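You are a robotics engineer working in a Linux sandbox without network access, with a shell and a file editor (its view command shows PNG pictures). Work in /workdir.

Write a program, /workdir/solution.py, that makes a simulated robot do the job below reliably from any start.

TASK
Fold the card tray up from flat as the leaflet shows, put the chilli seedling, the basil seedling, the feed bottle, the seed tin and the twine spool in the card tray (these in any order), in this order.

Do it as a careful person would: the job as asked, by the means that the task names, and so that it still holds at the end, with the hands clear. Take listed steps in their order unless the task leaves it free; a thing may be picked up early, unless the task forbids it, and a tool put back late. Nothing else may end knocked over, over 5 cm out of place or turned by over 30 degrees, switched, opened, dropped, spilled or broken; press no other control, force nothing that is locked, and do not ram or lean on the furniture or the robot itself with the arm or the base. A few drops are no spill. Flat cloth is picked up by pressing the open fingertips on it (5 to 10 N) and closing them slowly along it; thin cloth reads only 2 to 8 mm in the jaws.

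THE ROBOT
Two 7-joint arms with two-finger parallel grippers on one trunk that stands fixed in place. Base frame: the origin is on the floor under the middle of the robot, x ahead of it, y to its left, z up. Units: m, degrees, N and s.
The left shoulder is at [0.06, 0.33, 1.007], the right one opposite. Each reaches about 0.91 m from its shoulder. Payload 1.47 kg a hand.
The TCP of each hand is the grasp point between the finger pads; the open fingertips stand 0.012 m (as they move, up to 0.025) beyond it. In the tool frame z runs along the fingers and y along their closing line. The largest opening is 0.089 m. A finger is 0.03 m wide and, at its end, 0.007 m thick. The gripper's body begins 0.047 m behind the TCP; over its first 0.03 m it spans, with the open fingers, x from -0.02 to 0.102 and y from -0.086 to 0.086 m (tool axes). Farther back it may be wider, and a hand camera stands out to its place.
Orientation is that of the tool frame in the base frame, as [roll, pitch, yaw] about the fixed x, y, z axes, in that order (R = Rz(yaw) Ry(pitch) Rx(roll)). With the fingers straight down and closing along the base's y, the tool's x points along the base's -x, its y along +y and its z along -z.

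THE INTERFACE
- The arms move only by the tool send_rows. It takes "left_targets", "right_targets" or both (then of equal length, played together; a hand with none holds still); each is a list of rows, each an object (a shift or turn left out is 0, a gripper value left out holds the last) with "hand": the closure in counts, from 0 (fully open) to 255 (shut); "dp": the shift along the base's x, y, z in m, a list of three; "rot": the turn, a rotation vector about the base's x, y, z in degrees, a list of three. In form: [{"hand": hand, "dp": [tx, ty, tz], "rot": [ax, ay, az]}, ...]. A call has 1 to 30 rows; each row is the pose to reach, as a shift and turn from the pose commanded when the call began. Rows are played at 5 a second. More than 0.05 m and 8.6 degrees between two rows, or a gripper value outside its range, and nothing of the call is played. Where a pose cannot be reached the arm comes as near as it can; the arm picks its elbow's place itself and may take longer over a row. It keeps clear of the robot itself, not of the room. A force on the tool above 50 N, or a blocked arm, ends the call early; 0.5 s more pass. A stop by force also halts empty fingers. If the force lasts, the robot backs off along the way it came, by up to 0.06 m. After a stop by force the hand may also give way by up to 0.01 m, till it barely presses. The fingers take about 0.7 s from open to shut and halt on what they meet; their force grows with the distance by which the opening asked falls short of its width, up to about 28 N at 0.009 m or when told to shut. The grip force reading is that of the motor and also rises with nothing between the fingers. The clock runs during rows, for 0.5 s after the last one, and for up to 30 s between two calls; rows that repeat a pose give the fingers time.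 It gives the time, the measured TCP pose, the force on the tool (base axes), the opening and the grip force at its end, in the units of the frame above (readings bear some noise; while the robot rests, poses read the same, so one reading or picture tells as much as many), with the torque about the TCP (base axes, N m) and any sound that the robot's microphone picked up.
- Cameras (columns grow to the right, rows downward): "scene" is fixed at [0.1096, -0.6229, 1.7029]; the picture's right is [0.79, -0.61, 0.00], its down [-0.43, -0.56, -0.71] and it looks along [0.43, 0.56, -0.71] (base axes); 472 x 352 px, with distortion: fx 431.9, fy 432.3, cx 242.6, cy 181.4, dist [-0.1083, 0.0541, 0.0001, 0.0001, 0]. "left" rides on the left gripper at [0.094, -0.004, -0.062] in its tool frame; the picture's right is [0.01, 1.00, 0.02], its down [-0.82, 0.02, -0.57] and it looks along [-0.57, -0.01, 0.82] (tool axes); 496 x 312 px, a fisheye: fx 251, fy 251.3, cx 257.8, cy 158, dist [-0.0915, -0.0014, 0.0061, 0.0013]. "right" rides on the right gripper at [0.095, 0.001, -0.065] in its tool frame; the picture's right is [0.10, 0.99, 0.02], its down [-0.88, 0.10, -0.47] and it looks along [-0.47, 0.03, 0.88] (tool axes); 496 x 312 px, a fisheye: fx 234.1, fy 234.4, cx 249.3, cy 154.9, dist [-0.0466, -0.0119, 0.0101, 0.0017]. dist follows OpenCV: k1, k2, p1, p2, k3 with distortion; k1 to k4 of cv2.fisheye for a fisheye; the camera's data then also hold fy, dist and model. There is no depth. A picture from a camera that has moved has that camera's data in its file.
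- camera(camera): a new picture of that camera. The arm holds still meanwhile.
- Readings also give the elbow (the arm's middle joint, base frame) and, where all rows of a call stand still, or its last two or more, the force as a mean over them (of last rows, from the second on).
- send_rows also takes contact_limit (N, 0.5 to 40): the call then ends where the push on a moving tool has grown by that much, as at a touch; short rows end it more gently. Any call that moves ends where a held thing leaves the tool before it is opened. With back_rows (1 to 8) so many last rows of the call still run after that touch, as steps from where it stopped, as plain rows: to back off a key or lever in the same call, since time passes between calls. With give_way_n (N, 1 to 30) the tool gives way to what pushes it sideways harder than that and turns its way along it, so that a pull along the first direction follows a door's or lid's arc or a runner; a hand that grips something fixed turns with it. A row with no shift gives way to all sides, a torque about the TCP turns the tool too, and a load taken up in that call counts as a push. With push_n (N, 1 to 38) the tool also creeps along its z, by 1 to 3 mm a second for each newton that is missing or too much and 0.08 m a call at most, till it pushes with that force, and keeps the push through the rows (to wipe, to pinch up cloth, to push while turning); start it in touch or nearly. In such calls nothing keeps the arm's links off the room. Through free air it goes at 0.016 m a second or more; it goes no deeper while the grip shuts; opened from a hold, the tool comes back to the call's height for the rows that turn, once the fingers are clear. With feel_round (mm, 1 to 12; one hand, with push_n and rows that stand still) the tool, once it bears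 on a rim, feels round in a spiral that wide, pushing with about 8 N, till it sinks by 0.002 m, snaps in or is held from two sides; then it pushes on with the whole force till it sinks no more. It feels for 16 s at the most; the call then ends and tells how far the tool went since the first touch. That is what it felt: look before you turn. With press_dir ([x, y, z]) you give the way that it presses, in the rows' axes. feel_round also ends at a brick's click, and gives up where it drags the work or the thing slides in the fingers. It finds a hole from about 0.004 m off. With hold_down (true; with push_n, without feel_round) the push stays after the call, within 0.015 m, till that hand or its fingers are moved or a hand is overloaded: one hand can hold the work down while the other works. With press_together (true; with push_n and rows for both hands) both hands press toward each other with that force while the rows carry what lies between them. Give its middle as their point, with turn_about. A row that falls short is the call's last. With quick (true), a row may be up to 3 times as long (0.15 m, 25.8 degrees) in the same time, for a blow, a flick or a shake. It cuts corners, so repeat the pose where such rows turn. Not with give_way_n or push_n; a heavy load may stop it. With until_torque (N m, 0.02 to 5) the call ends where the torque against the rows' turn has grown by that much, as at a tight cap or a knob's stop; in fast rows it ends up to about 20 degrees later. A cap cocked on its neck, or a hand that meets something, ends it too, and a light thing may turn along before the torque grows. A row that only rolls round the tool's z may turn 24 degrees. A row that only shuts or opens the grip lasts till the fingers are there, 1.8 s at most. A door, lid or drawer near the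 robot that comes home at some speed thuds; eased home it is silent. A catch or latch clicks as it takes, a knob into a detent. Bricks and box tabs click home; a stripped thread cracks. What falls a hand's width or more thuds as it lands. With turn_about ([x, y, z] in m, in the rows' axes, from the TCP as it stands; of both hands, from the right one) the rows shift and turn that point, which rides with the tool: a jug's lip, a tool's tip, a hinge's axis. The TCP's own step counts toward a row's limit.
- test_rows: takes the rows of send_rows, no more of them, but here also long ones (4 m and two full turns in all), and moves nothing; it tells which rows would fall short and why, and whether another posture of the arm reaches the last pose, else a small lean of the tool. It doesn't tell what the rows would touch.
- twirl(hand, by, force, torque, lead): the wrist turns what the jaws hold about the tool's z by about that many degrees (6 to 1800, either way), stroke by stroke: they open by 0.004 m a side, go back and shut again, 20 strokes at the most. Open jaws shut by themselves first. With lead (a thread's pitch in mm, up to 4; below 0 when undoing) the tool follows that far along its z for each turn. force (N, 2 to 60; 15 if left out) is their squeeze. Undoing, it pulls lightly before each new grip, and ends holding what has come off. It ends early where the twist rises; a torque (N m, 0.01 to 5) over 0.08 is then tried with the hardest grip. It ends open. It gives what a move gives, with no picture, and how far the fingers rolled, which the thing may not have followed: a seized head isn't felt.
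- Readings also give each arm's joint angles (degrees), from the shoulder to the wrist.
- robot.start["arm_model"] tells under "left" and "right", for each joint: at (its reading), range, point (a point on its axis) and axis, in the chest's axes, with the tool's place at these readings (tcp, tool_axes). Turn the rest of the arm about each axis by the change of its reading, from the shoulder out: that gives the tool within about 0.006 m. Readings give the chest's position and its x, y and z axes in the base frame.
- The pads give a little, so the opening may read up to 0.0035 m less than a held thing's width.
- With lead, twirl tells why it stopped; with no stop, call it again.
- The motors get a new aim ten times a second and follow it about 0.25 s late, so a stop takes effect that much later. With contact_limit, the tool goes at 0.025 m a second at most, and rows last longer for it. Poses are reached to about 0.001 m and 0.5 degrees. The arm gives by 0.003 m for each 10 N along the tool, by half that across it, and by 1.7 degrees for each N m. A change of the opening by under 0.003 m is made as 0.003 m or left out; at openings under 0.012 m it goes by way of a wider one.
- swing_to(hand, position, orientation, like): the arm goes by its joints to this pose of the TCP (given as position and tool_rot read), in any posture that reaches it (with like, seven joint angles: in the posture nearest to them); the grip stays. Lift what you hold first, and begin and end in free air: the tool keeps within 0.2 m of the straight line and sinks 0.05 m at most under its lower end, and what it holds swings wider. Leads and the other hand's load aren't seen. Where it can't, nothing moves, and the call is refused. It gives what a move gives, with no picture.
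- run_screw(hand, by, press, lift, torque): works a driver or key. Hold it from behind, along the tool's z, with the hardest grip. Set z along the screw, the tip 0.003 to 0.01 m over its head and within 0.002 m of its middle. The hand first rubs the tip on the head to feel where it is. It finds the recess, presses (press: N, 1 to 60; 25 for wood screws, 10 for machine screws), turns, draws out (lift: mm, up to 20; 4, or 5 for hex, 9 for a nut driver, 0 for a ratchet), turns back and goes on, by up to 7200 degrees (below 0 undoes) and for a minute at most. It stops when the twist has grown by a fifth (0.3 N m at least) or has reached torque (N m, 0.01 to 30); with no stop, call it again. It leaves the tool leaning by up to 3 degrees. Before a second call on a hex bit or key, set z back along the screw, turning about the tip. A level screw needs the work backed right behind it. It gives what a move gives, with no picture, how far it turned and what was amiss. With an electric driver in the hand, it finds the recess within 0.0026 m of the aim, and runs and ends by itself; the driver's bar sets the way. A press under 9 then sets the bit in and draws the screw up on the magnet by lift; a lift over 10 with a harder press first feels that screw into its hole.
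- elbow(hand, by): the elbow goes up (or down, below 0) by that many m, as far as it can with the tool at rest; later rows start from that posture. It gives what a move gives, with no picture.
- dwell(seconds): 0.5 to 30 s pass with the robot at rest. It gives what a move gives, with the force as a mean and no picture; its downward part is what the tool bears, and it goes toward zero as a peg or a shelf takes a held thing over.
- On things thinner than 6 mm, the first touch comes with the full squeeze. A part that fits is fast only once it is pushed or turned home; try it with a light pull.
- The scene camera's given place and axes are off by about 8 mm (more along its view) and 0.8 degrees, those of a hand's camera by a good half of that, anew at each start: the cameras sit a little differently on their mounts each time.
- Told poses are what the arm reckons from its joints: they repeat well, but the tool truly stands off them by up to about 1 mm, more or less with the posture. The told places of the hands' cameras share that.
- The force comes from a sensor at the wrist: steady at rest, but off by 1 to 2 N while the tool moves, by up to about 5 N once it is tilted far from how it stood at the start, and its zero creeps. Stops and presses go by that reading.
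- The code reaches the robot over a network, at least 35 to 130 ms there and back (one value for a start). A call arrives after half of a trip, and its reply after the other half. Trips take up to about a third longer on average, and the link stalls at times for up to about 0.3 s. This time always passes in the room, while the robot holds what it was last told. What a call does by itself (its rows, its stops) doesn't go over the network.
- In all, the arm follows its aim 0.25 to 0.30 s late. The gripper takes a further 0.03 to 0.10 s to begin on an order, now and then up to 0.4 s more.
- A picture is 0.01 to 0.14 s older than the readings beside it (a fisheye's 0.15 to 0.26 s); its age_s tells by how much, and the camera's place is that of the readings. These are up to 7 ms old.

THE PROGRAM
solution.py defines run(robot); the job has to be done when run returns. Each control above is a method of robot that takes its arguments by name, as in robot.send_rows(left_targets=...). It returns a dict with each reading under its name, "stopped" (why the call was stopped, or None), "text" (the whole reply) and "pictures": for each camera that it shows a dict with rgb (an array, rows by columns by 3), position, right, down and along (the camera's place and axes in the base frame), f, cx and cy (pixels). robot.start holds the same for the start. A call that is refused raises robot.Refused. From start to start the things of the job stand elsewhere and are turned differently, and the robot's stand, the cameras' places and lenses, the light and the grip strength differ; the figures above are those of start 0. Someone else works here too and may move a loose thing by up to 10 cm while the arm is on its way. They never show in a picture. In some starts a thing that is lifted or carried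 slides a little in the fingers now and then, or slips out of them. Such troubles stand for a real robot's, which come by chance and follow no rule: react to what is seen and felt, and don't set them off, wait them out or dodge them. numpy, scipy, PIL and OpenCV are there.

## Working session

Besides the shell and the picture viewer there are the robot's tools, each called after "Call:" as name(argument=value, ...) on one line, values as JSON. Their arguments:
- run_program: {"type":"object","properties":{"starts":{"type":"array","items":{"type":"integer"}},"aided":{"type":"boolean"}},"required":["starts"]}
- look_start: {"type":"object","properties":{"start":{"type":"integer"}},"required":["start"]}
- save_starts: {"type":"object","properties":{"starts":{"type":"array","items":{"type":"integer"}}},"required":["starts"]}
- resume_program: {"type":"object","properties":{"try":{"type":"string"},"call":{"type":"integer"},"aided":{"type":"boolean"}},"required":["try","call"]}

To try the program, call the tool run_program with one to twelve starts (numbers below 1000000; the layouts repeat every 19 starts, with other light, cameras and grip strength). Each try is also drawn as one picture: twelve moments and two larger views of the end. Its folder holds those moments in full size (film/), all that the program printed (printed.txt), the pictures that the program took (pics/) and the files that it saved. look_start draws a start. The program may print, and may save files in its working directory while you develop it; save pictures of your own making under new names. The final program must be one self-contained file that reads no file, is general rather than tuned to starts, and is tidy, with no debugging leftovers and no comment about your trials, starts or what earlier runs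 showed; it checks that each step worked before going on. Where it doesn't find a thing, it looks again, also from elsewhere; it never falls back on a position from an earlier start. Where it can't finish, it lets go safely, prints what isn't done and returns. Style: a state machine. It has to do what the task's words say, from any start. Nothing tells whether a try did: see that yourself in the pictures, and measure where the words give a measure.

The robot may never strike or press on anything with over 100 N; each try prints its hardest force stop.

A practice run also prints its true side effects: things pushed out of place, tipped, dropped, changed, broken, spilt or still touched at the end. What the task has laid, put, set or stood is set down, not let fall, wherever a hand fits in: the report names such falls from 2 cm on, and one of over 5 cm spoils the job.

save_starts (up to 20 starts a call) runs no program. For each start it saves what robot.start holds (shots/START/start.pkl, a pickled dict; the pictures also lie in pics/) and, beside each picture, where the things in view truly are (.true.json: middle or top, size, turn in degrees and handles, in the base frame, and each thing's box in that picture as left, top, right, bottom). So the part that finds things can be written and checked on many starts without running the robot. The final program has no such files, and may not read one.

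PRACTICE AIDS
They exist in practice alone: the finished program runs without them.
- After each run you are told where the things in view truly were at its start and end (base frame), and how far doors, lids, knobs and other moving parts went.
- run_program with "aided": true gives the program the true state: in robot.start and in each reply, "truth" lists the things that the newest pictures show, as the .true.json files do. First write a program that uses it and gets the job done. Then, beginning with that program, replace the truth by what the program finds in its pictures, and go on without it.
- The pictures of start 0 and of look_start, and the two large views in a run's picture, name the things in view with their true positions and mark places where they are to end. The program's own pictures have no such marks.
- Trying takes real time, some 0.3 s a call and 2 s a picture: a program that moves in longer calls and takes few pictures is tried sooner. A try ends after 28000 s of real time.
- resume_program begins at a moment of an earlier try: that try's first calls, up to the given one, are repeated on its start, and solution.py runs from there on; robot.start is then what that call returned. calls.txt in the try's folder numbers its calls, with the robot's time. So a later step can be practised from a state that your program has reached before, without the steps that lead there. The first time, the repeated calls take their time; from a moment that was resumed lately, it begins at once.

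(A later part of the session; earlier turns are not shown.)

```bash
cd /workdir && cat src/60_pack.py && cat src/70_job.py
```

```text
# ---------------------------------------------------------------- packing

SIDE_GRIP = 0.007  # how far above its grip height a thing is held when the fingers lie across it


class Packer:
    """Moves the things with the right hand."""

    def __init__(self, rig, eyes, tray):
        self.arm, self.eyes, self.tray = rig.right, eyes, tray
        self.doubted = None  # a thing that a close view missed: finding it there once more settles that it is there

    @staticmethod
    def orientation(azimuth, lean=12):
        """The wrist leans away from the camera, which lifts the camera and lengthens the reach."""
        rot = upright(azimuth)
        return leaning(rot, -rot[:, 0], lean)

    @staticmethod
    def posts(things):
        """The things as upright posts: x, y, top and radius."""
        for kind, top, _, _, heading in things:
            if heading is None:
                yield [*(top + (kind.height - kind.top) * Z), kind.width / 2]
            else:
                for along in np.linspace(-1, 1, 3) * (kind.height / 2 - kind.width / 3):
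                    yield [*(top + along * upright(heading)[:, 0] + kind.width / 2 * Z), kind.width / 2]

    def obstacles(self, things):
        """The things and the tray's walls as posts."""
        tray = self.tray
        w, l, h = tray.measures()
        corners = np.array([(-w, -l + 0.008), (w, -l + 0.008), (w, l - 0.008), (-w, l - 0.008)])
        rim = np.linspace(corners, np.roll(corners, -1, 0), 25).reshape(-1, 2)
        return np.array([[*tray.at(x, y, h + CARD), 0.002] for x, y in rim] + list(self.posts(things)))

    @staticmethod
    def room(tip, azimuth, width, posts):
        """The least gap between the posts and the hand's fingers, knuckles, links and camera."""
        x, y, depth = ((posts[:, :3] - tip) @ upright(azimuth)).T
        gaps = []
        for back, front, side, bottom in ((-0.023, 0.015, width / 2 + 0.011, 0), (-0.03, 0.012, width / 2 + 0.025, 0.042),
                                          (-0.04, 0.007, width / 2 + 0.05, 0.06), (0, 0.11, 0.05, 0.074)):
            level = np.hypot(x - x.clip(back, front), y - y.clip(-side, side)) - posts[:, 3]
            gaps.append(np.maximum(level, bottom + depth).min())
        return min(gaps)

    def best_pose(self, tip, width, azimuths, others, lean=12):
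        """The gap that the roomiest reachable azimuth leaves round the hand, and the hand's orientation there."""
        posts = self.obstacles(others)
        ranked = sorted(((min(self.room(tip, a, width, posts), 0.015) - abs(a) * 1e-5, a) for a in azimuths), reverse=True)
        for gap, azimuth in ranked:
            if all(self.arm.model.reaches(tip + up * Z, self.orientation(azimuth, lean), 0.005) for up in (0, 0.11)):
                return gap, self.orientation(azimuth, lean)
        return -1.0, None

    def grip_point(self, thing):
        kind, table = thing.kind, self.tray["z"]
        if thing.heading is not None:
            return thing.top + (kind.grip_height + SIDE_GRIP - kind.height / 2) * upright(thing.heading)[:, 0] - 0.009 * Z
        return np.r_[thing.top[:2], np.clip(thing.top[2] - kind.top, table, table + BOARD) + kind.grip_height]

    def grasp(self, thing, things):
        """A lying thing is taken straight from above, with the camera toward its top."""
        tip, others = self.grip_point(thing), [other for other in things if apart(other.top, thing.top) > 0.015]
        if thing.heading is None:
            return self.best_pose(tip, thing.kind.width + 0.016, range(-90, 91, 10), others)
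        return self.best_pose(tip, thing.kind.width + 0.016, [self.arm.model.azimuth(tip, upright(thing.heading), 165)], others, 0)

    def carrying_height(self, kind):
        return self.tray["z"] + 0.105 + kind.grip_height

    def feels(self):
        """Whether the jaws bear on something. The reading is noisy, so a close call takes several."""
        force, readings = 0.45, []
        while not readings or len(readings) < 6 and abs(np.mean(readings) - force) < 0.5 / math.sqrt(len(readings)):
            readings.append(self.arm.rig.call("dwell", seconds=0.5)["right_finger_force"])
        return np.mean(readings) > force

    def close_on(self, kind):
        """Feel for a thing's width and close a little beyond it, for a thin pot stands no more."""
        def bears_at(width):
            self.arm.go(width=width + 0.0056)  # the jaws make no fine steps, so each opening is reached from a wider one
            self.arm.go(width=width)
            return self.feels()

        self.arm.carrying = True
        for width in np.arange(kind.width + 0.002, 0.027, -0.0015):
            if bears_at(width) and bears_at(width - 0.002):
                break

    def move_held(self, kind, tip, rot=None, **options):
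        """Move a held thing, and feel whether it is still there whenever the arm stops. Tells whether it met something."""
        for _ in range(5):
            stopped = self.arm.go(tip, rot, **options)
            loose = "left the tool" in self.arm.rig.reply["text"]
            if not self.feels():
                self.release(kind)
                raise Trouble(f"the {kind.name} is not in the jaws")
            if not loose:
                return bool(stopped)
        raise Trouble(f"the arm keeps stopping with the {kind.name} in hand")

    def release(self, kind):
        self.arm.carrying = False
        self.arm.go(width=kind.width + 0.008, step=0.005)
        self.arm.go(np.r_[self.arm.aimed_tip()[:2], self.tray["z"] + 0.12], step=0.015)

    def pick(self, thing, things):
        """Check from just above that the thing is still there, close on it gently and lift it."""
        arm, kind = self.arm, thing.kind
        tip, (gap, rot) = self.grip_point(thing), self.grasp(thing, things)
        if gap < -0.004:
            raise Trouble(f"there is no way to grip the {kind.name}")
        hover = np.r_[tip[:2], self.tray["z"] + 0.108]
        arm.travel(hover, rot, kind.width + 0.016, hover[2] + 0.02)
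        confirmed = thing.heading is not None or self.doubted is not None and apart(self.doubted.top, thing.top) < 0.004
        if not confirmed and match_at([self.eyes.snap(arm)], thing, 2) < 0.5 * thing.match:
            self.doubted = thing
            raise Trouble(f"the {kind.name} does not seem to be where it was")
        arm.go(tip, step=0.005, contact_limit=3)
        if arm.tip()[2] > tip[2] + 0.004:
            raise Trouble(f"the fingers met something on their way down to the {kind.name}")
        self.close_on(kind)
        self.move_held(kind, tip + 0.02 * Z, step=0.005)
        self.move_held(kind, np.r_[tip[:2], self.carrying_height(kind)], step=0.015)

    def free_place(self, kind, things):
        """Where and how to set a thing down.

        Tall things go toward the left end and back corners are filled first, so that the wrist leans over
        low things or none. The middle comes last.
        """
        tray, own_end = self.tray, 1 if kind.height > 0.06 else -1
        w, l, _ = tray.measures()
        corners = [[(side * (w - 0.033), end * max(0.047, l - 0.06))] for end in (own_end, -own_end) for side in (1, -1)]
        anywhere = itertools.product(np.linspace(0.03 - w, w - 0.03, 5), np.linspace(0.04 - l, l - 0.04, 9))
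        for places in (*corners, [(0, 0.003)], anywhere):
            tips = [tray.at(x, y, CARD + kind.grip_height) for x, y in places]
            options = [(*self.best_pose(tip, kind.width + 0.008, tray["yaw"] + np.arange(-75, 91, 15), things), tip)
                       for tip in tips if all(apart(tip, post) > 0.043 for post in self.posts(things))]
            gap, rot, tip = max(options, key=lambda option: option[0], default=(-1.0, None, None))
            if gap > -0.003:
                return tip, rot
        raise Trouble(f"there is no room in the tray for the {kind.name}")

    def carry(self, kind, tip, rot):
        """Bring the held thing over a place."""
        self.move_held(kind, np.r_[tip[:2], self.carrying_height(kind)], rot, step=0.02)

    def set_down(self, kind, tip):
        """Lower the held thing until it stands, and let go."""
        if not self.move_held(kind, tip + 0.022 * Z, step=0.004, contact_limit=1.5):
            self.move_held(kind, tip - 0.007 * Z, step=0.002, contact_limit=1.5)
        if self.arm.tip()[2] > tip[2] + 0.018:
            self.carry(kind, tip, None)
            raise Trouble(f"something is in the way of the {kind.name}")
        self.arm.relax()
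        self.release(kind)

    def put_back(self, thing, things):
        self.carry(thing.kind, self.grip_point(thing), self.grasp(thing, things)[1])
        self.set_down(thing.kind, self.grip_point(thing))

    def stand_up(self, kind, spot, azimuths):
        """Bring the hand as near level as the table allows, and set a thing that was lying on its foot."""
        arm, tip, high = self.arm, spot + (kind.grip_height + SIDE_GRIP) * Z, spot + 0.17 * Z
        for azimuth in azimuths:
            rot = self.orientation(azimuth, 75)
            if all(arm.model.reaches(point, rot, 0) for point in (tip, high)):
                self.move_held(kind, high, self.orientation(azimuth), step=0.02)
                arm.swing(high, rot)
                try:
                    self.set_down(kind, tip)
                finally:
                    arm.go(high)
                    arm.swing(high, upright(azimuth))
                return
        raise Trouble(f"the arm cannot stand the {kind.name} up")


# ---------------------------------------------------------------- the state machine

# Working places for the tray's middle: how far behind the mat's front edge, and how far from the nearest thing.
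WALLS_PLACE, RIGHT_END_PLACE, PACKING_PLACE = (0.14, 0.28), (0.11, 0.355), (0.1, 0.195)


class State(enum.Enum):
    FIND_BLANK = "finding the blank"
    MEASURE = "measuring the blank"
    FIND_TRAY = "finding the tray again"
    FIND_THINGS = "finding the things"
    SLIDE = "sliding the tray into reach"
    SWIVEL = "turning the tray square"
    HOLD = "holding the tray down"
    LIFT_WALL = "lifting a long wall"
    CREASE_WALL = "creasing a long wall"
    FOLD_EAR = "folding an ear in"
    SQUARE_WALL = "setting a long wall upright"
    LIFT_FLAP = "lifting an inner wall"
    RAISE_END = "raising an end wall"
    ROLL_END = "rolling an inner wall in"
    LOCK_END = "pressing the tabs home"
    PICK = "picking a thing up"
    STAND_UP = "standing a toppled thing up"
    PUT = "putting a thing in the tray"
    DONE = "done"


# These come again for one step after another, so their tries are counted afresh for each.
PREPARATIONS = (State.FIND_TRAY, State.SLIDE, State.SWIVEL, State.HOLD)
MOST_TRIES = 8


def end_shapes(end, outers, bends):
    """Crease angles of an end, from its outer wall's angle and the whole bend of the two creases beyond."""
    return [{("outer", end): outer, ("top", end): min(bend, 10 + bend / 2, 88), ("inner", end): bend - min(bend, 10 + bend / 2, 88)}
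            for outer in outers for bend in bends]


class Job:
    """Each state is a method that does one step, looks at what came of it and returns the next state with its arguments."""

    def __init__(self, robot):
        self.rig, self.tray = Rig(robot), Tray(table=0.74)
        self.eyes, self.folder = Eyes(self.rig), Folder(self.rig, self.tray)
        self.packer = Packer(self.rig, self.eyes, self.tray)
        self.mat_edge, self.mat_yaw, self.nearest_thing = None, 0.0, 0.0
        self.locked, self.place, self.flap_lifted = set(), None, False
        self.things, self.in_hand, self.count = [], None, 0
        self.contents = []  # what was last seen or set in the tray, in the tray's own frame
        self.visits, self.mishaps = collections.Counter(), (Trouble, robot.Refused)

    def run(self, step=(State.FIND_BLANK,)):
        while step[0] is not State.DONE and self.visits[step] < MOST_TRIES:
            if step[0] not in PREPARATIONS:
                self.visits = collections.Counter({key: n for key, n in self.visits.items() if key[0] not in PREPARATIONS})
            self.visits[step] += 1
            try:
                step = getattr(self, step[0].name.lower())(*step[1:])
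            except self.mishaps as trouble:
                print(f"While {step[0].value}: {trouble}")
                step = self.recover(step)
        self.finish(step[0])

    def recover(self, step):
        """Get the hands out of the way and choose the state that looks afresh."""
        self.hands_clear()
        if step[0] in (State.FIND_BLANK, State.MEASURE):
            return (State.FIND_BLANK,)
        if step[0] in (State.FIND_THINGS, State.PICK, State.STAND_UP):
            return self.next_move() if self.locked else step
        return (State.FIND_TRAY,)

    def hands_clear(self):
        """Let go of any card and draw both hands back, the one that holds the tray down last."""
        for arm in sorted((self.rig.left, self.rig.right), key=lambda arm: arm.force()[2]):
            with contextlib.suppress(*self.mishaps):
                if arm.read("width") > arm.opening + 0.0015 and not arm.carrying:
                    arm.go(width=arm.read("width") + 0.02)
                self.folder.stand_back(arm.end)

    def finish(self, state):
        if self.rig.right.carrying:
            with contextlib.suppress(*self.mishaps):
                self.packer.put_back(self.in_hand, self.things)
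        self.hands_clear()
        if state is not State.DONE:
            print(f"Gave up while {state.value}.")
        print("The tray is folded." if len(self.locked) == 2 else "Not done: the tray is not fully folded.")
        for kind in KINDS:
            standing = sum(thing.kind is kind and thing.heading is None and thing.match > 0 for thing in self.packed())
            print("Not done: " * (standing < kind.count) + f"{kind.name}: {standing} of {kind.count} seen standing in the tray.")

    # ---- what comes next

    def rolled(self, end):
        return self.tray["outer", end] > 78 and self.tray["top", end] + self.tray["inner", end] > 150

    def ajar(self, end):
        return bool(self.tray["outer", end] > 15 and not self.rolled(end))

    def next_fold(self):
        """The first step of the leaflet that the tray still lacks."""
        tray = self.tray
        for side in BOTH:
            if max(tray["ear", side, end] for end in BOTH) < 45 and tray["wall", side] < 66:
                return State.LIFT_WALL if tray["wall", side] < 24 else State.CREASE_WALL, side
        for end, side in itertools.product((1, -1), BOTH):
            if tray["ear", side, end] < 70:
                return State.FOLD_EAR, side, end
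        end = 1 if -1 in self.locked else -1
        if self.rolled(end):
            return State.LOCK_END, end
        for side in BOTH:
            if self.visits[State.SQUARE_WALL, side, end] < self.visits[State.ROLL_END, end] + (end < 0):
                return State.SQUARE_WALL, side, end
< truncated lines 299-323 >
...       """The right end needs more room while it lies flat. It is finished there if the right arm reaches it."""
        if step in ((State.LIFT_FLAP, -1), (State.RAISE_END, -1)):
            return RIGHT_END_PLACE
        in_reach = self.rig.right.model.reaches(self.tray.at(0, 0.02 - self.tray["length"] / 2), upright(0), 0.03)
        return self.place if self.place and in_reach and step[0] in (State.ROLL_END, State.LOCK_END) else WALLS_PLACE

    def way_to(self, place):
        """The shift that brings the right hand's hold on the tray to where it belongs at a working place."""
        depth, gap = place
        ahead, left, _ = turn(Z, self.mat_yaw).T
        goal = self.by_mat(depth, self.nearest_thing + gap)
        goal += ahead * np.clip(0.43 - goal[0], 0, 0.175 - depth)
        return (goal - self.folder.hold_place() * left - self.tray.at(0, -self.folder.hold_place())) * [1, 1, 0]

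    def misplaced(self, place):
        """The step that the tray needs to lie at a working place; once it has been there, it may drift a little."""
        tray, settled = self.tray, place == self.place
        if np.linalg.norm(self.way_to(place)) > (0.028 if settled else 0.014 + 0.003 * self.visits[State.SLIDE, place]):
            return State.SLIDE, place
        askew = 14 if settled or tray["wall", -1] > 10 else 5 + 1.5 * self.visits[State.SWIVEL,]
        if abs(tray["yaw"] - self.mat_yaw) > askew and tray["outer", 1] + tray["top", 1] < 10:
            return (State.SWIVEL,)
        self.place = place
        return None

    def inside(self, thing):
        return (np.abs(self.tray.local(thing.top)[:2]) < self.tray.measures()[:2]).all()

    def packed(self):
        return [thing for thing in self.things if self.inside(thing)]

    def waiting(self):
        """The things still to pack. One that has toppled into the tray is taken out again, if the hand fits."""
        def to_right(thing):
            return (thing.heading is not None and self.packer.grasp(thing, self.things)[0] > 0
                    and self.visits[State.PICK, self.count] < 3)

        return [thing for thing in self.things if not self.inside(thing) or to_right(thing)]

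    # ---- looking

    def observe(self, end, azimuth, offset=0.12):
        """Look at the tray from over one end, and bring its place and the creases there up to date."""
        tray, before = self.tray, dict(self.tray.values)
        lowest = 60 if self.visits[State.SQUARE_WALL, 1, -1] else 0
        choices = [[{("wall", side): a} for a in range(lowest, 121, 3)] for side in BOTH]
        if end not in self.locked:
            if self.visits[State.LIFT_FLAP, end]:
                choices.append(end_shapes(end, range(0, 71, 10), (0, 6, 11, 16, 22, 30, 45, 60))
                               + end_shapes(end, range(0, 91, 10), range(80, 181, 20)))
            choices += [[{("ear", side, end): a} for a in range(-60, 151, 5)]
                        for side in BOTH if tray["outer", end] < 20 and tray["wall", side] > 60]
        for retry, (azimuth, height) in enumerate(((azimuth, 0.18), (20, 0.25), (70, 0.3))):
            whole = retry or not offset
            view = self.eyes.look(self.rig.arm(end), tray.at(0, end * offset), self.mat_yaw + end * azimuth, height)
            if whole:
                search_tray(view, tray, 0.14, range(-30, 31, 5))
            for reaches in ((10, 5), (4, 3)):
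                fit_tray([view], tray, self.unknowns(end, whole), reaches=reaches)
                for shapes in choices:
                    choose_shape([view], tray, shapes)
                if self.ajar(end) and not whole:
                    tray["y"] = before["y"]
            if fit_tray([view], tray, self.unknowns(end, whole), reaches=(8,) * self.ajar(end) + (4, 3)) > 0.7:
                return
            tray.values.update(before)
        raise Trouble("the tray does not look as it should")

    def unknowns(self, end, whole):
        """What a view from over an end can tell. An end wall that stands ajar hides where the floor ends."""
        creases = tuple((crease, each) for each in BOTH if self.ajar(each) for crease in ("outer", "top", "inner"))
        return (PLACE if whole or not self.ajar(end) else ("x", "yaw")) + creases

    def find_blank(self):
        tray, left = self.tray, self.rig.left
        if self.visits[State.FIND_BLANK,] == 1:
            left.swing(np.array([0.45, 0.28, 1.04]), upright(90))
            self.rig.right.swing(np.array([0.42, -0.25, 1.0]), upright(-90))
        for x, y, azimuth in ((0.45, 0.22, 90), (0.55, 0.2, 0), (0.45, 0.05, 60), (0.45, 0.38, 30)):
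            tray.values.update(Tray(tray["z"]).values, x=x + 0.05, y=y)
            view = self.eyes.look(left, np.array([x, y, tray["z"]]), azimuth, 0.3)
            if (search_tray(view, tray, 0.3, range(-84, 91, 6), (0.95, 1.05)) > 0.25
                    and fit_tray([view], tray, PLACE + SIZE, [view.mount], (14, 8, 4, 3)) > 0.7):
                return (State.MEASURE,)
            view.mount[:] = 0
        raise Trouble("the blank is not to be seen")

    def measure(self):
        """Feel the table's height, then fit the blank's size and both cameras' mounts to views from all round."""
        tray, views = self.tray, []
        tray["z"] = self.folder.land(self.rig.left, tray.at(), upright(45), tolerance=0.025)
        for end in (1, -1):
            self.folder.stand_back(-end)
            looks = [(0.1, -80, 0.2), (0.08, 0, 0.15), (0.1, 90, 0.18)] + [(-0.03, 90, 0.3), (0, 0, 0.28)] * (end > 0)
            views += [self.eyes.look(self.rig.arm(end), tray.at() + end * y * Y, end * azimuth, height)
                      for y, azimuth, height in looks]
        if fit_tray(views, tray, PLACE + SIZE, list(self.eyes.mounts.values()), (18, 12, 8, 4, 3)) < 0.85:
            raise Trouble("the views of the blank do not agree")
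        self.mat_edge, self.mat_yaw = find_mat(views[3:5], tray)
        return State.FIND_THINGS, None

    def find_tray(self):
        self.hands_clear()
        for end in (1, -1)[:1 if self.locked else 2]:
            self.observe(end, 0, offset=0.06 * (end not in self.locked))
            self.folder.stand_back(end)
        return self.next_step()

    def look_round(self, centre):
        ahead = turn(Z, self.mat_yaw)[:, 0]
        return [self.eyes.look(self.rig.right, centre + x * ahead, self.mat_yaw + azimuth, 0.21)
                for x, azimuth in ((0.05, -90), (0, 0), (-0.05, 90))]

    def note_contents(self):
        self.contents = [thing._replace(top=self.tray.local(thing.top)) for thing in self.packed()]

    def by_mat(self, depth, left):
        """A place on the table, behind and to the left of the middle of the mat's front edge."""
        return self.mat_edge + turn(Z, self.mat_yaw) @ [depth, left, 0]

    def with_toppled(self, things, surveys):
        """Look closely wherever a missing thing seems to lie on its side, and add those that do."""
        def lacks(kind):
            return sum(thing.kind is kind for thing in things) < kind.count

        for kind in filter(lacks, KINDS):
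            hints = [hint for views, centre in surveys for hint in find_lying(views, kind, centre, 0.16)]
            known = [thing.top for thing in things]
            for hint in sorted(hints, key=lambda hint: -hint.match):
                if lacks(kind) and len(known) < 9 and all(apart(hint.top, place) > 0.028 for place in known):
                    known.append(hint.top)
                    place = np.r_[hint.top[:2], self.tray["z"]]
                    lying = match_lying(self.look_round(place), kind, place, 5)
                    if lying.match > 0.32:
                        things = distinct(things + [lying._replace(match=0.22)])
        return things

    def find_things(self, count):
        """See that what was set into the tray stands there, and look for the rest."""
        self.folder.stand_back(1)
        tray, packing = self.tray, self.visits[State.PICK, 0]
        things, expected, surveys = [], [], []
        if packing:
            views = self.look_round(tray.at())
            if fit_tray(views, tray, PLACE, reaches=(10, 6)) < 0.7 and self.visits[State.FIND_THINGS, count] % 2:
                return (State.FIND_TRAY,)
            surveys.append((views, tray.at()))
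            expected = [thing._replace(top=tray.at(*thing.top)) for thing in self.contents]
            things = distinct([thing for thing in expected if thing.heading is None and stands_in_tray(views, tray, thing)]
                              + find_things(views, tray.at(), 0.16))
        for place in ((0.18, -0.28), (0.18, -0.16), (0.18, -0.4), (0.3, -0.28)):
            if len(things) < 5 or packing and len(surveys) == 1 and count < 5:
                surveys.append((self.look_round(self.by_mat(*place)), self.by_mat(*place)))
                things = distinct(things + find_things(*surveys[-1], 0.24))
        if packing and len(things) < 5:
            things = distinct(self.with_toppled(things, surveys) + find_crowns(surveys[0][0], tray)
                              + [thing._replace(match=0) for thing in expected])
        self.things = things
        self.note_contents()
        if not self.waiting():
            if len(self.things) < 5:
                raise Trouble("not all five things are to be seen")
            return (State.DONE,)
        if len(self.locked) == 2:
            return State.PICK, count
        self.nearest_thing = max((thing.top - self.mat_edge) @ turn(Z, self.mat_yaw)[:, 1] for thing in self.things)
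        return self.next_step()

    # ---- laying the tray out

    def slide(self, place):
        self.place = None
        self.folder.stand_back(-1)
        move = self.folder.tow if len(self.locked) == 2 else self.folder.slide
        move(self.way_to(place))
        self.observe(1, 20, offset=0)
        return self.next_step()

    def swivel(self):
        self.folder.stand_back(1)
        self.folder.swivel(self.mat_yaw - self.tray["yaw"])
        self.folder.stand_back(-1)
        self.observe(1, 20, offset=0)
        return self.next_step()

    def hold(self, end, side):
        if abs(self.tray.local(self.rig.arm(-end).tip())[1]) < 0.1:
            self.folder.stand_back(-end)
        self.folder.hold(end, side)
        self.observe(-end, 90)
        return self.next_step()

    # ---- folding

    def lift_wall(self, side):
        self.folder.lift_wall(side, 14 if self.visits[State.LIFT_WALL, side] % 2 else 15.5)
        self.tray["wall", side] = 36
        self.observe(1, 90)
        return self.next_step()

    def crease_wall(self, side):
        self.folder.crease_wall(side, 160, 5 * self.visits[State.CREASE_WALL, side])
        self.tray.values.update({("wall", side): 81, ("ear", side, -1): -35, ("ear", side, 1): -35})
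        self.observe(1, 90)
        return self.next_step()

    def fold_ear(self, side, end):
        self.folder.crease_ear(side, end, self.visits[State.FOLD_EAR, side, end])
        self.tray["ear", side, end] = 90
        self.observe(end, 90)
        return self.next_step()

    def square_wall(self, side, end):
        self.folder.square_wall(side, end)
        self.tray["wall", side] = 90
        self.observe(end, 0, offset=0.14)
        return self.next_step()

    def lift_flap(self, end):
        self.flap_lifted = self.folder.lift_flap(end, 9 + self.visits[State.LIFT_FLAP, end])
        self.tray["top", end] = 16 * self.flap_lifted
        self.observe(end, 0, offset=0.14)
        return self.next_step()

    def raise_end(self, end):
        self.flap_lifted = False
        self.folder.raise_end(end)
        self.tray["outer", end] = 40
        self.observe(end, 0, offset=0.14)
        return self.next_step()

    def roll_end(self, end):
        self.rig.clicks = 0
        self.folder.roll_end(end, recrease=self.visits[State.ROLL_END, end] % 2)
        self.tray.values.update(end_shapes(end, [90], [180])[0])
        self.observe(end, 0, offset=0.14)
        return self.next_step()

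    def lock_end(self, end):
        """An end is locked once both tabs have clicked. Without that it is pinched and pressed several times more."""
        tries = self.visits[State.LOCK_END, end]
        self.folder.lock_end(end, pinch=tries > 1)
        self.observe(end, 0, offset=0.14)
        if self.rolled(end) and tries + 2 * self.rig.clicks >= 4:
            if self.rig.clicks < 2:
                print(f"The {self.rig.arm(end).hand} end looks closed, but not both of its tabs were heard to click.")
            self.tray.values.update(end_shapes(end, [90], [180])[0])
            self.locked.add(end)
        return self.next_step()

    # ---- packing

    def watch_tray(self):
        self.eyes.point(self.rig.left, self.tray.at(0, 0.24), self.tray["yaw"] + 90, 0.26)

    def pick(self, count):
        """Of the things with room round them, take toppled ones first, then those for the far end, and the bottle last."""
        def rank(thing):
            haste = 0.003 if thing.heading is not None else {SEEDLING: 0.001, BOTTLE: -0.006}.get(thing.kind, 0)
            return min(self.packer.grasp(thing, self.things)[0], 0.004) + haste

        self.in_hand = max(self.waiting(), key=rank)
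        self.watch_tray()
        self.packer.pick(self.in_hand, self.things)
        self.things = [thing for thing in self.things if thing is not self.in_hand]
        self.note_contents()
        return self.next_move()

    def stand_up(self, count):
        """Stand the thing on the bare table to the right of the others. From there it is picked up as they are."""
        spots = [self.by_mat(depth, -0.43) for depth in (0.13, 0.07, 0.17)]
        spot = max(spots, key=lambda spot: min([0.08] + [apart(spot, thing.top) for thing in self.things]))
        self.packer.stand_up(self.in_hand.kind, spot, self.mat_yaw + np.array([90, 105, 75]))
        return State.FIND_THINGS, count

    def put(self, count):
        """Carry the thing over a free place, see that the tray is still under it, and set it down."""
        tray, thing = self.tray, self.in_hand
        tip, rot = self.packer.free_place(thing.kind, self.packed())
        self.packer.carry(thing.kind, tip, rot)
        if self.visits[State.PUT, count] % 2:  # every other try comes straight from a full view of the tray
            self.watch_tray()
            seen = copy.deepcopy(tray)
            if fit_tray([self.eyes.snap(self.rig.left)], seen, PLACE, reaches=(5,)) < 0.7 or apart(seen.at(), tray.at()) > 0.008:
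                return (State.FIND_TRAY,)
        thing = thing._replace(top=tip + thing.top - self.packer.grip_point(thing))
        self.things.append(thing._replace(match=0))  # the place is taken: by this thing, or by whatever stops it
        self.packer.set_down(thing.kind, tip)
        self.contents.append(thing._replace(top=tray.local(thing.top), match=1))
        self.count += 1
        return State.FIND_THINGS, self.count


def run(robot):
    Job(robot).run()
```

```bash
cd /workdir && cat src/00_head.py src/10_arm.py src/20_tray.py
```

```text
"""Fold a roll-end card tray from its flat blank and pack five small things into it."""
import collections
import contextlib
import copy
import enum
import itertools
import math
import re

import cv2
import numpy as np
from scipy import ndimage, optimize
from scipy.spatial.transform import Rotation

X, Y, Z = np.eye(3)
HANDS = ("left", "right")


class Trouble(Exception):
    """A step did not come out as it should."""


def sind(a):
    return np.sin(np.radians(a))


def cosd(a):
    return np.cos(np.radians(a))


def unit(v):
    v = np.asarray(v, float)
    return v / np.linalg.norm(v)


def apart(a, b):
    """The level distance between two places."""
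    return math.hypot(a[0] - b[0], a[1] - b[1])


def turn(axis, degrees):
    return Rotation.from_rotvec(unit(axis) * math.radians(degrees)).as_matrix()


def turn_between(a, b):
    """The rotation vector, in degrees, that takes orientation a to b."""
    return np.degrees(Rotation.from_matrix(b @ a.T).as_rotvec())


def upright(azimuth):
    """Fingers straight down, the hand's camera toward this compass angle."""
    x = np.array([cosd(azimuth), sind(azimuth), 0.0])
    return np.column_stack([x, np.cross(-Z, x), -Z])


def compass(direction):
    return math.degrees(math.atan2(direction[1], direction[0]))


def leaning(rot, toward, degrees):
    """The orientation with the wrist tipped toward a level direction."""
    return turn(np.cross(Z, toward), degrees) @ rot


# ---------------------------------------------------------------- arms

OPEN = 0.089
FINGER_HALF_WIDTH = 0.015
FINGER_END = 0.006
JOINT_STIFFNESS = np.array([1500, 1500, 1000, 1000, 1000, 800, 800])  # N m per radian


def tip_length(width):
    """How far the fingertips stand beyond the TCP: they swing on 55 mm links."""
    return math.sqrt(0.055 ** 2 - (width / 2 - 0.009) ** 2) - 0.0293


class Kinematics:
    """One arm's joint model, to judge reach and to pick elbow-up postures."""

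    def __init__(self, start, hand):
        model, chest = start["arm_model"][hand], np.array(start["chest position"])
        self.at, self.range = np.radians(model["at"]), np.radians(model["range"])
        self.points = np.array(model["point"]) + chest
        self.axes = np.array([unit(a) for a in model["axis"]])
        self.cross = [np.cross(np.eye(3), a) for a in self.axes]
        self.tcp, self.rot = np.array(model["tcp"]) + chest, np.array(model["tool_axes"]).T
        self.shoulder = self.points[0]

    def forward(self, q):
        rot, shift, points, axes = np.eye(3), np.zeros(3), [], []
        for point, axis, k, d in zip(self.points, self.axes, self.cross, q - self.at):
            points.append(rot @ point + shift)
            axes.append(rot @ axis)
            step = np.eye(3) + math.sin(d) * k + (1 - math.cos(d)) * k @ k
            shift, rot = shift + rot @ (point - step @ point), rot @ step
        return rot @ self.tcp + shift, rot @ self.rot, np.array(points), np.array(axes)

    def posture(self, pos, rot):
        """Joint angles in degrees for this pose, or None where it is out of reach."""
        wrist = pos - 0.25 * rot[:, 2] - self.shoulder
        q = np.array([self.axes[0, 2] * math.atan2(wrist[1], wrist[0]), 0.3, 0, 1.5, 0, 1.2, 0])
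        centring = np.array([0, 0, 0.3, 0, 0.1, 0, 0])
        for i in range(45):
            at, at_rot, points, axes = self.forward(q)
            error = np.r_[pos - at, 0.3 * np.radians(turn_between(at_rot, rot))]
            jac = np.vstack([np.cross(axes, at - points).T, 0.3 * axes.T])
            inverse = jac.T @ np.linalg.inv(jac @ jac.T + 4e-4 * np.eye(6))
            dq = inverse @ error
            if i < 32:
                dq -= (np.eye(7) - inverse @ jac) @ (centring * q)
            q = q + dq / max(1, np.abs(dq).max() / 0.4)
            q[6] = (q[6] + math.pi) % (2 * math.pi) - math.pi
            q[:6] = np.clip(q[:6], self.range[:6, 0] + 0.03, self.range[:6, 1] - 0.03)
        return np.degrees(q) if np.linalg.norm(error) < 5e-4 and abs(q[6]) < self.range[6, 1] else None

    def azimuth(self, pos, rot, most=180):
        """The compass angle of the hand's camera, counted from the way the arm reaches out: the wrist's stop lies opposite."""
        out = compass(pos - self.shoulder)
        return out + np.clip((compass(rot[:, 0]) - out + 180) % 360 - 180, -most, most)

    def reaches(self, pos, rot, spare=0.02):
        return self.posture(pos + spare * unit((pos - self.shoulder) * [1, 1, 0]), rot) is not None


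class Arm:
    """One arm. Its places are those of the point midway between the fingertips' ends."""

    def __init__(self, rig, hand):
        self.rig, self.hand = rig, hand
        self.end = 1 if hand == "left" else -1
        self.model = Kinematics(rig.robot.start, hand)
        self.opening = self.read("width")
        self.aim = self.tcp()
        self.crept = self.carrying = False
        self.most_give = 0.029  # an arm that lags much farther behind its aim counts as blocked

    def read(self, name):
        return self.rig.reply[f"{self.hand}_{name}"]

    def tcp(self):
        rot = Rotation.from_euler("xyz", self.read("tool_rot"), degrees=True).as_matrix()
        return np.array(self.read("position")), rot

    def force(self):
        return np.array(self.read("ft_force"))

    def tip(self):
        pos, rot = self.tcp()
        return pos + rot[:, 2] * tip_length(self.read("width"))

    def aimed_tip(self):
        return self.aim[0] + self.aim[1][:, 2] * tip_length(self.opening)

    def give(self, force):
        """How far the fingertips yield to a force: aiming that far beyond a contact exerts it."""
        _, _, points, axes = self.model.forward(np.radians(self.read("joint angles")))
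        levers = np.cross(axes, self.tip() - points)
        along = self.tcp()[1][:, 2]
        return levers.T @ (levers @ force / JOINT_STIFFNESS) + 0.00015 * (force + along * (along @ force))

    def _rows(self, way, step):
        tip, rot, width = self.aimed_tip(), self.aim[1], self.opening
        for to_tip, to_rot, to_width in way:
            to_tip = tip if to_tip is None else np.asarray(to_tip, float)
            to_rot = rot if to_rot is None else to_rot
            to_width = width if to_width is None else float(np.clip(to_width, 0, OPEN))
            spin = self.model.azimuth(to_tip, to_rot) - self.model.azimuth(tip, rot)
            tilt = turn_between(rot, turn(Z, -spin) @ to_rot)
            count = max(1, math.ceil(np.linalg.norm(to_tip - tip) / step),
                        math.ceil(np.linalg.norm(tilt + spin * Z) / 8), math.ceil(abs(to_width - width) / step))
            for part in np.arange(1, count + 1) / count:
                r = turn(Z, spin * part) @ Rotation.from_rotvec(np.radians(tilt) * part).as_matrix() @ rot
                w = width + (to_width - width) * part
                yield tip + (to_tip - tip) * part - r[:, 2] * tip_length(w), r, w
            tip, rot, width = to_tip, to_rot, to_width

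    def follow(self, way, step=0.035, **options):
        """Go through (place, orientation, opening) points; None keeps the last. Tells why it stopped."""
        rows = list(self._rows(way, step))
        while rows:
            played, targets = min(len(rows), 30), []
            for pos, rot, width in rows[:played]:
                row = {"dp": (pos - self.aim[0]).tolist(), "rot": turn_between(self.aim[1], rot).tolist()}
                if width != self.opening:
                    row["hand"], self.opening = round(255 * (1 - width / OPEN)), width
                targets.append(row)
            reply = self.rig.call("send_rows", **{self.hand + "_targets": targets}, **options)
            self.aim = rows[played - 1][:2]
            if re.search("passed its limit|was blocked", reply["text"]):
                self.rig.overloaded()
                raise Trouble(f"the {self.hand} arm's move was stopped by a hard push")
            if "out of reach" in reply["text"]:
                self.aim = self.tcp()
                raise Trouble(f"the {self.hand} arm does not reach far enough")
            if reply["stopped"]:
                slipped = re.search(r"in row (\d+).*left the tool", reply["text"])
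                self.aim = self.tcp()
                if self.carrying or not slipped:
                    return reply["stopped"]
                played, self.opening = max(1, int(slipped[1]) - 1), self.read("width")
            else:
                self._reckon(options.get("press_dir"))
            del rows[:played]
        return None

    def _reckon(self, pressed):
        """Keep track of the aim, which the robot moves by itself while it presses."""
        if pressed:
            creep = (self.tip() - self.give(self.force()) - self.aimed_tip()) @ pressed
            self.aim, self.crept = (self.aim[0] + creep * np.array(pressed), self.aim[1]), True
        elif np.linalg.norm(self.force()) < 1.0 and (self.crept or np.linalg.norm(self.tcp()[0] - self.aim[0]) > 0.002):
            self.aim, self.crept = self.tcp(), False

    def go(self, tip=None, rot=None, width=None, **options):
        return self.follow([(tip, rot, width)], **options)

    def shift(self, by, **options):
        return self.go(self.aimed_tip() + by, **options)

    def travel(self, tip, rot, width, over):
        """Go straight up to at least some height, across, and down to a pose."""
        self.relax()
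        here = self.aimed_tip()
        way = [(np.r_[here[:2], max(here[2], over)], None, None), (np.r_[tip[:2], max(tip[2], over)], rot, width)]
        self.follow(way + [(tip, None, None)] * int(tip[2] < over))

    def swing(self, tip, rot):
        """Go by the joints, through free air, into the elbow-up posture for a pose."""
        pos = tip - rot[:, 2] * tip_length(self.opening)
        like = self.model.posture(pos, rot)
        if like is None:
            raise Trouble(f"the {self.hand} arm cannot reach {np.round(tip, 2)}")
        self.rig.call("swing_to", hand=self.hand, position=pos.tolist(), like=like.tolist(),
                      orientation=Rotation.from_matrix(rot).as_euler("xyz", degrees=True).tolist())
        self.aim = self.tcp()

    def unwind(self):
        """Going round and round lets the elbow wander, which costs accuracy and reach. This brings it back."""
        if abs(self.read("joint angles")[2]) > 25:
            with contextlib.suppress(Trouble, self.rig.robot.Refused):
                self.swing(self.aimed_tip(), self.aim[1])

    def touch_down(self, depth, force=2.0):
        """Go down gently until the fingers bear on something; gives their height there."""
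        if not self.shift(-depth * Z, step=0.002, contact_limit=force):
            raise Trouble(f"the {self.hand} hand felt nothing under it")
        return self.tip()[2]

    def press(self, toward, force, way=(), rest=0, **options):
        """Keep up a push in one direction while following a way and for some rows after it."""
        return self.follow([*way] + [(None, None, None)] * rest, push_n=force, press_dir=toward.tolist(), **options)

    def hold_down(self, force, brace=np.zeros(3)):
        """Press on what lies under the fingers until moved again, and sideways with the brace's share of that force."""
        force = min(force, self.most_give / np.linalg.norm(self.give(brace - Z)))
        for share in (0.8, 1, 1, 1):
            lead = self.give(share * force * (brace - Z) + self.force())
            try:
                self.press(-Z, share * force, [(self.aimed_tip() + lead * [1, 1, 0.6], None, None)],
                           rest=3, step=0.004, hold_down=True)
            except Trouble:
                self.most_give *= 0.9
                raise
            if np.linalg.norm(force * (brace - Z) + self.force()) < (1.0 if brace.any() else 2.0):
                break

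    def drag(self, shifts, force):
        """Press on the card under the fingers and slide it over the table, too slowly for the arm to chatter."""
        start = self.tip() + self.give(-force * Z)
        lead = self.give(0.38 * force * unit(shifts[-1]))
        self.go(start, step=0.004)
        self.press(-Z, force, [(start + lead + by, None, None) for by in shifts], rest=2, step=0.004)
        self.relax()

    def relax(self):
        """Take the load off the fingers without dragging what they bear on."""
        if np.linalg.norm(self.force()) > 2.5:
            self.go(self.tip(), step=0.008)


class Rig:
    """The robot and its newest readings."""

    def __init__(self, robot):
        self.robot, self.reply = robot, robot.start
        self.clicks = 0
        self.left, self.right = (Arm(self, hand) for hand in HANDS)

    def arm(self, end):
        """The arm on the side of the tray's left (1) or right (-1) end."""
        return self.left if end > 0 else self.right

    def overloaded(self):
        """After a stop by force the robot has moved both arms' aims."""
        for arm in (self.left, self.right):
            pos, rot = arm.tcp()
            arm.aim, arm.crept = (pos - arm.give(arm.force()), rot), True

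    def call(self, control, **arguments):
        reply = getattr(self.robot, control)(**arguments)
        if "left_position" in reply:
            self.reply = reply
        self.clicks += sum(line.count("click") for line in reply["text"].splitlines() if line.startswith("heard"))
        return reply


# ---------------------------------------------------------------- the tray

BOTH = (-1, 1)
CARD = 0.003
TOP_STRIP = 0.007
PLACE = ("x", "y", "yaw")
SIZE = ("length", "width", "height")


class Tray:
    """The tray's place, size and crease angles.

    Its x runs from the front wall (side -1) to the back wall (side 1), its y from the right end (-1)
    to the left end (1), its z up from the table.
    """

    def __init__(self, table):
        self.values = dict(x=0.5, y=0.2, z=table, yaw=0.0, length=0.22, width=0.135, height=0.055)
        self.values.update({(crease, i): 0.0 for crease in ("wall", "outer", "top", "inner") for i in BOTH})
        self.values.update({("ear", side, end): 0.0 for side in BOTH for end in BOTH})

    def __getitem__(self, key):
        return self.values[key]

    def __setitem__(self, key, value):
        self.values[key] = value

    def axes(self):
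        c, s = cosd(self["yaw"]), sind(self["yaw"])
        return np.array([[c, s, 0], [-s, c, 0], [0, 0, 1]])

    def at(self, x=0.0, y=0.0, z=0.0):
        return np.array([self["x"], self["y"], self["z"]]) + np.array([x, y, z]) @ self.axes()

    def local(self, point):
        return self.axes() @ (point - self.at())

    def measures(self):
        """Half the floor's width, half its length, and the walls' height."""
        return self["width"] / 2, self["length"] / 2, self["height"]

    def panels(self):
        """Each panel's outline halfway through the card, and its normal."""
        w, l, h = self.measures()
        plain = [(np.zeros(3), X, Y, [(-w, -l), (w, -l), (w, l), (-w, l)])]
        for side in BOTH:
            root, up = side * w * X, side * cosd(self["wall", side]) * X + sind(self["wall", side]) * Z
            inward, hinge, ear = np.cross(up, side * Y), l - CARD, 0.935 * w
            plain.append((root, Y, up, [(-hinge, 0), (hinge, 0), (hinge, h), (-hinge, h)]))
            for end in BOTH:
                along = end * cosd(self["ear", side, end]) * Y + sind(self["ear", side, end]) * inward
                outline = [(0, 0.003), (ear, 0.003), (ear, 0.64 * h), (0.62 * ear, h - 0.0047), (0, h - 0.0018)]
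                plain.append((root + end * hinge * Y, along, up, outline))
        for end in BOTH:
            root, angle = end * l * Y, 0
            for crease, run, near, far in (("outer", h, w + 0.001, w + 0.001), ("top", TOP_STRIP, w - 0.0026, w - 0.0026),
                                           ("inner", h - 0.0015, w - 0.0026, w - 0.0056)):
                angle += self[crease, end]
                along = end * cosd(angle) * Y + sind(angle) * Z
                plain.append((root, X, along, [(-near, 0), (near, 0), (far, run), (-far, run)]))
                root = root + run * along
        axes, origin = self.axes(), self.at(z=CARD / 2)
        return [(origin + (root + np.array(outline) @ [a, b]) @ axes, np.cross(a, b) @ axes)
                for root, a, b, outline in plain]

    def faces(self, eye):
        """The panels' outlines as an eye sees them: the near face, with the cut edge on top of a raised panel."""
        faces = []
        for outline, normal in self.panels():
            raised = np.minimum((outline[:, 2:] - outline[:, 2].min()) / 0.05, 1)
            faces.append(outline + normal * math.copysign(CARD / 2, normal @ (eye - outline[0])) * (1 - 1.7 * raised ** 2))
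        return faces
```

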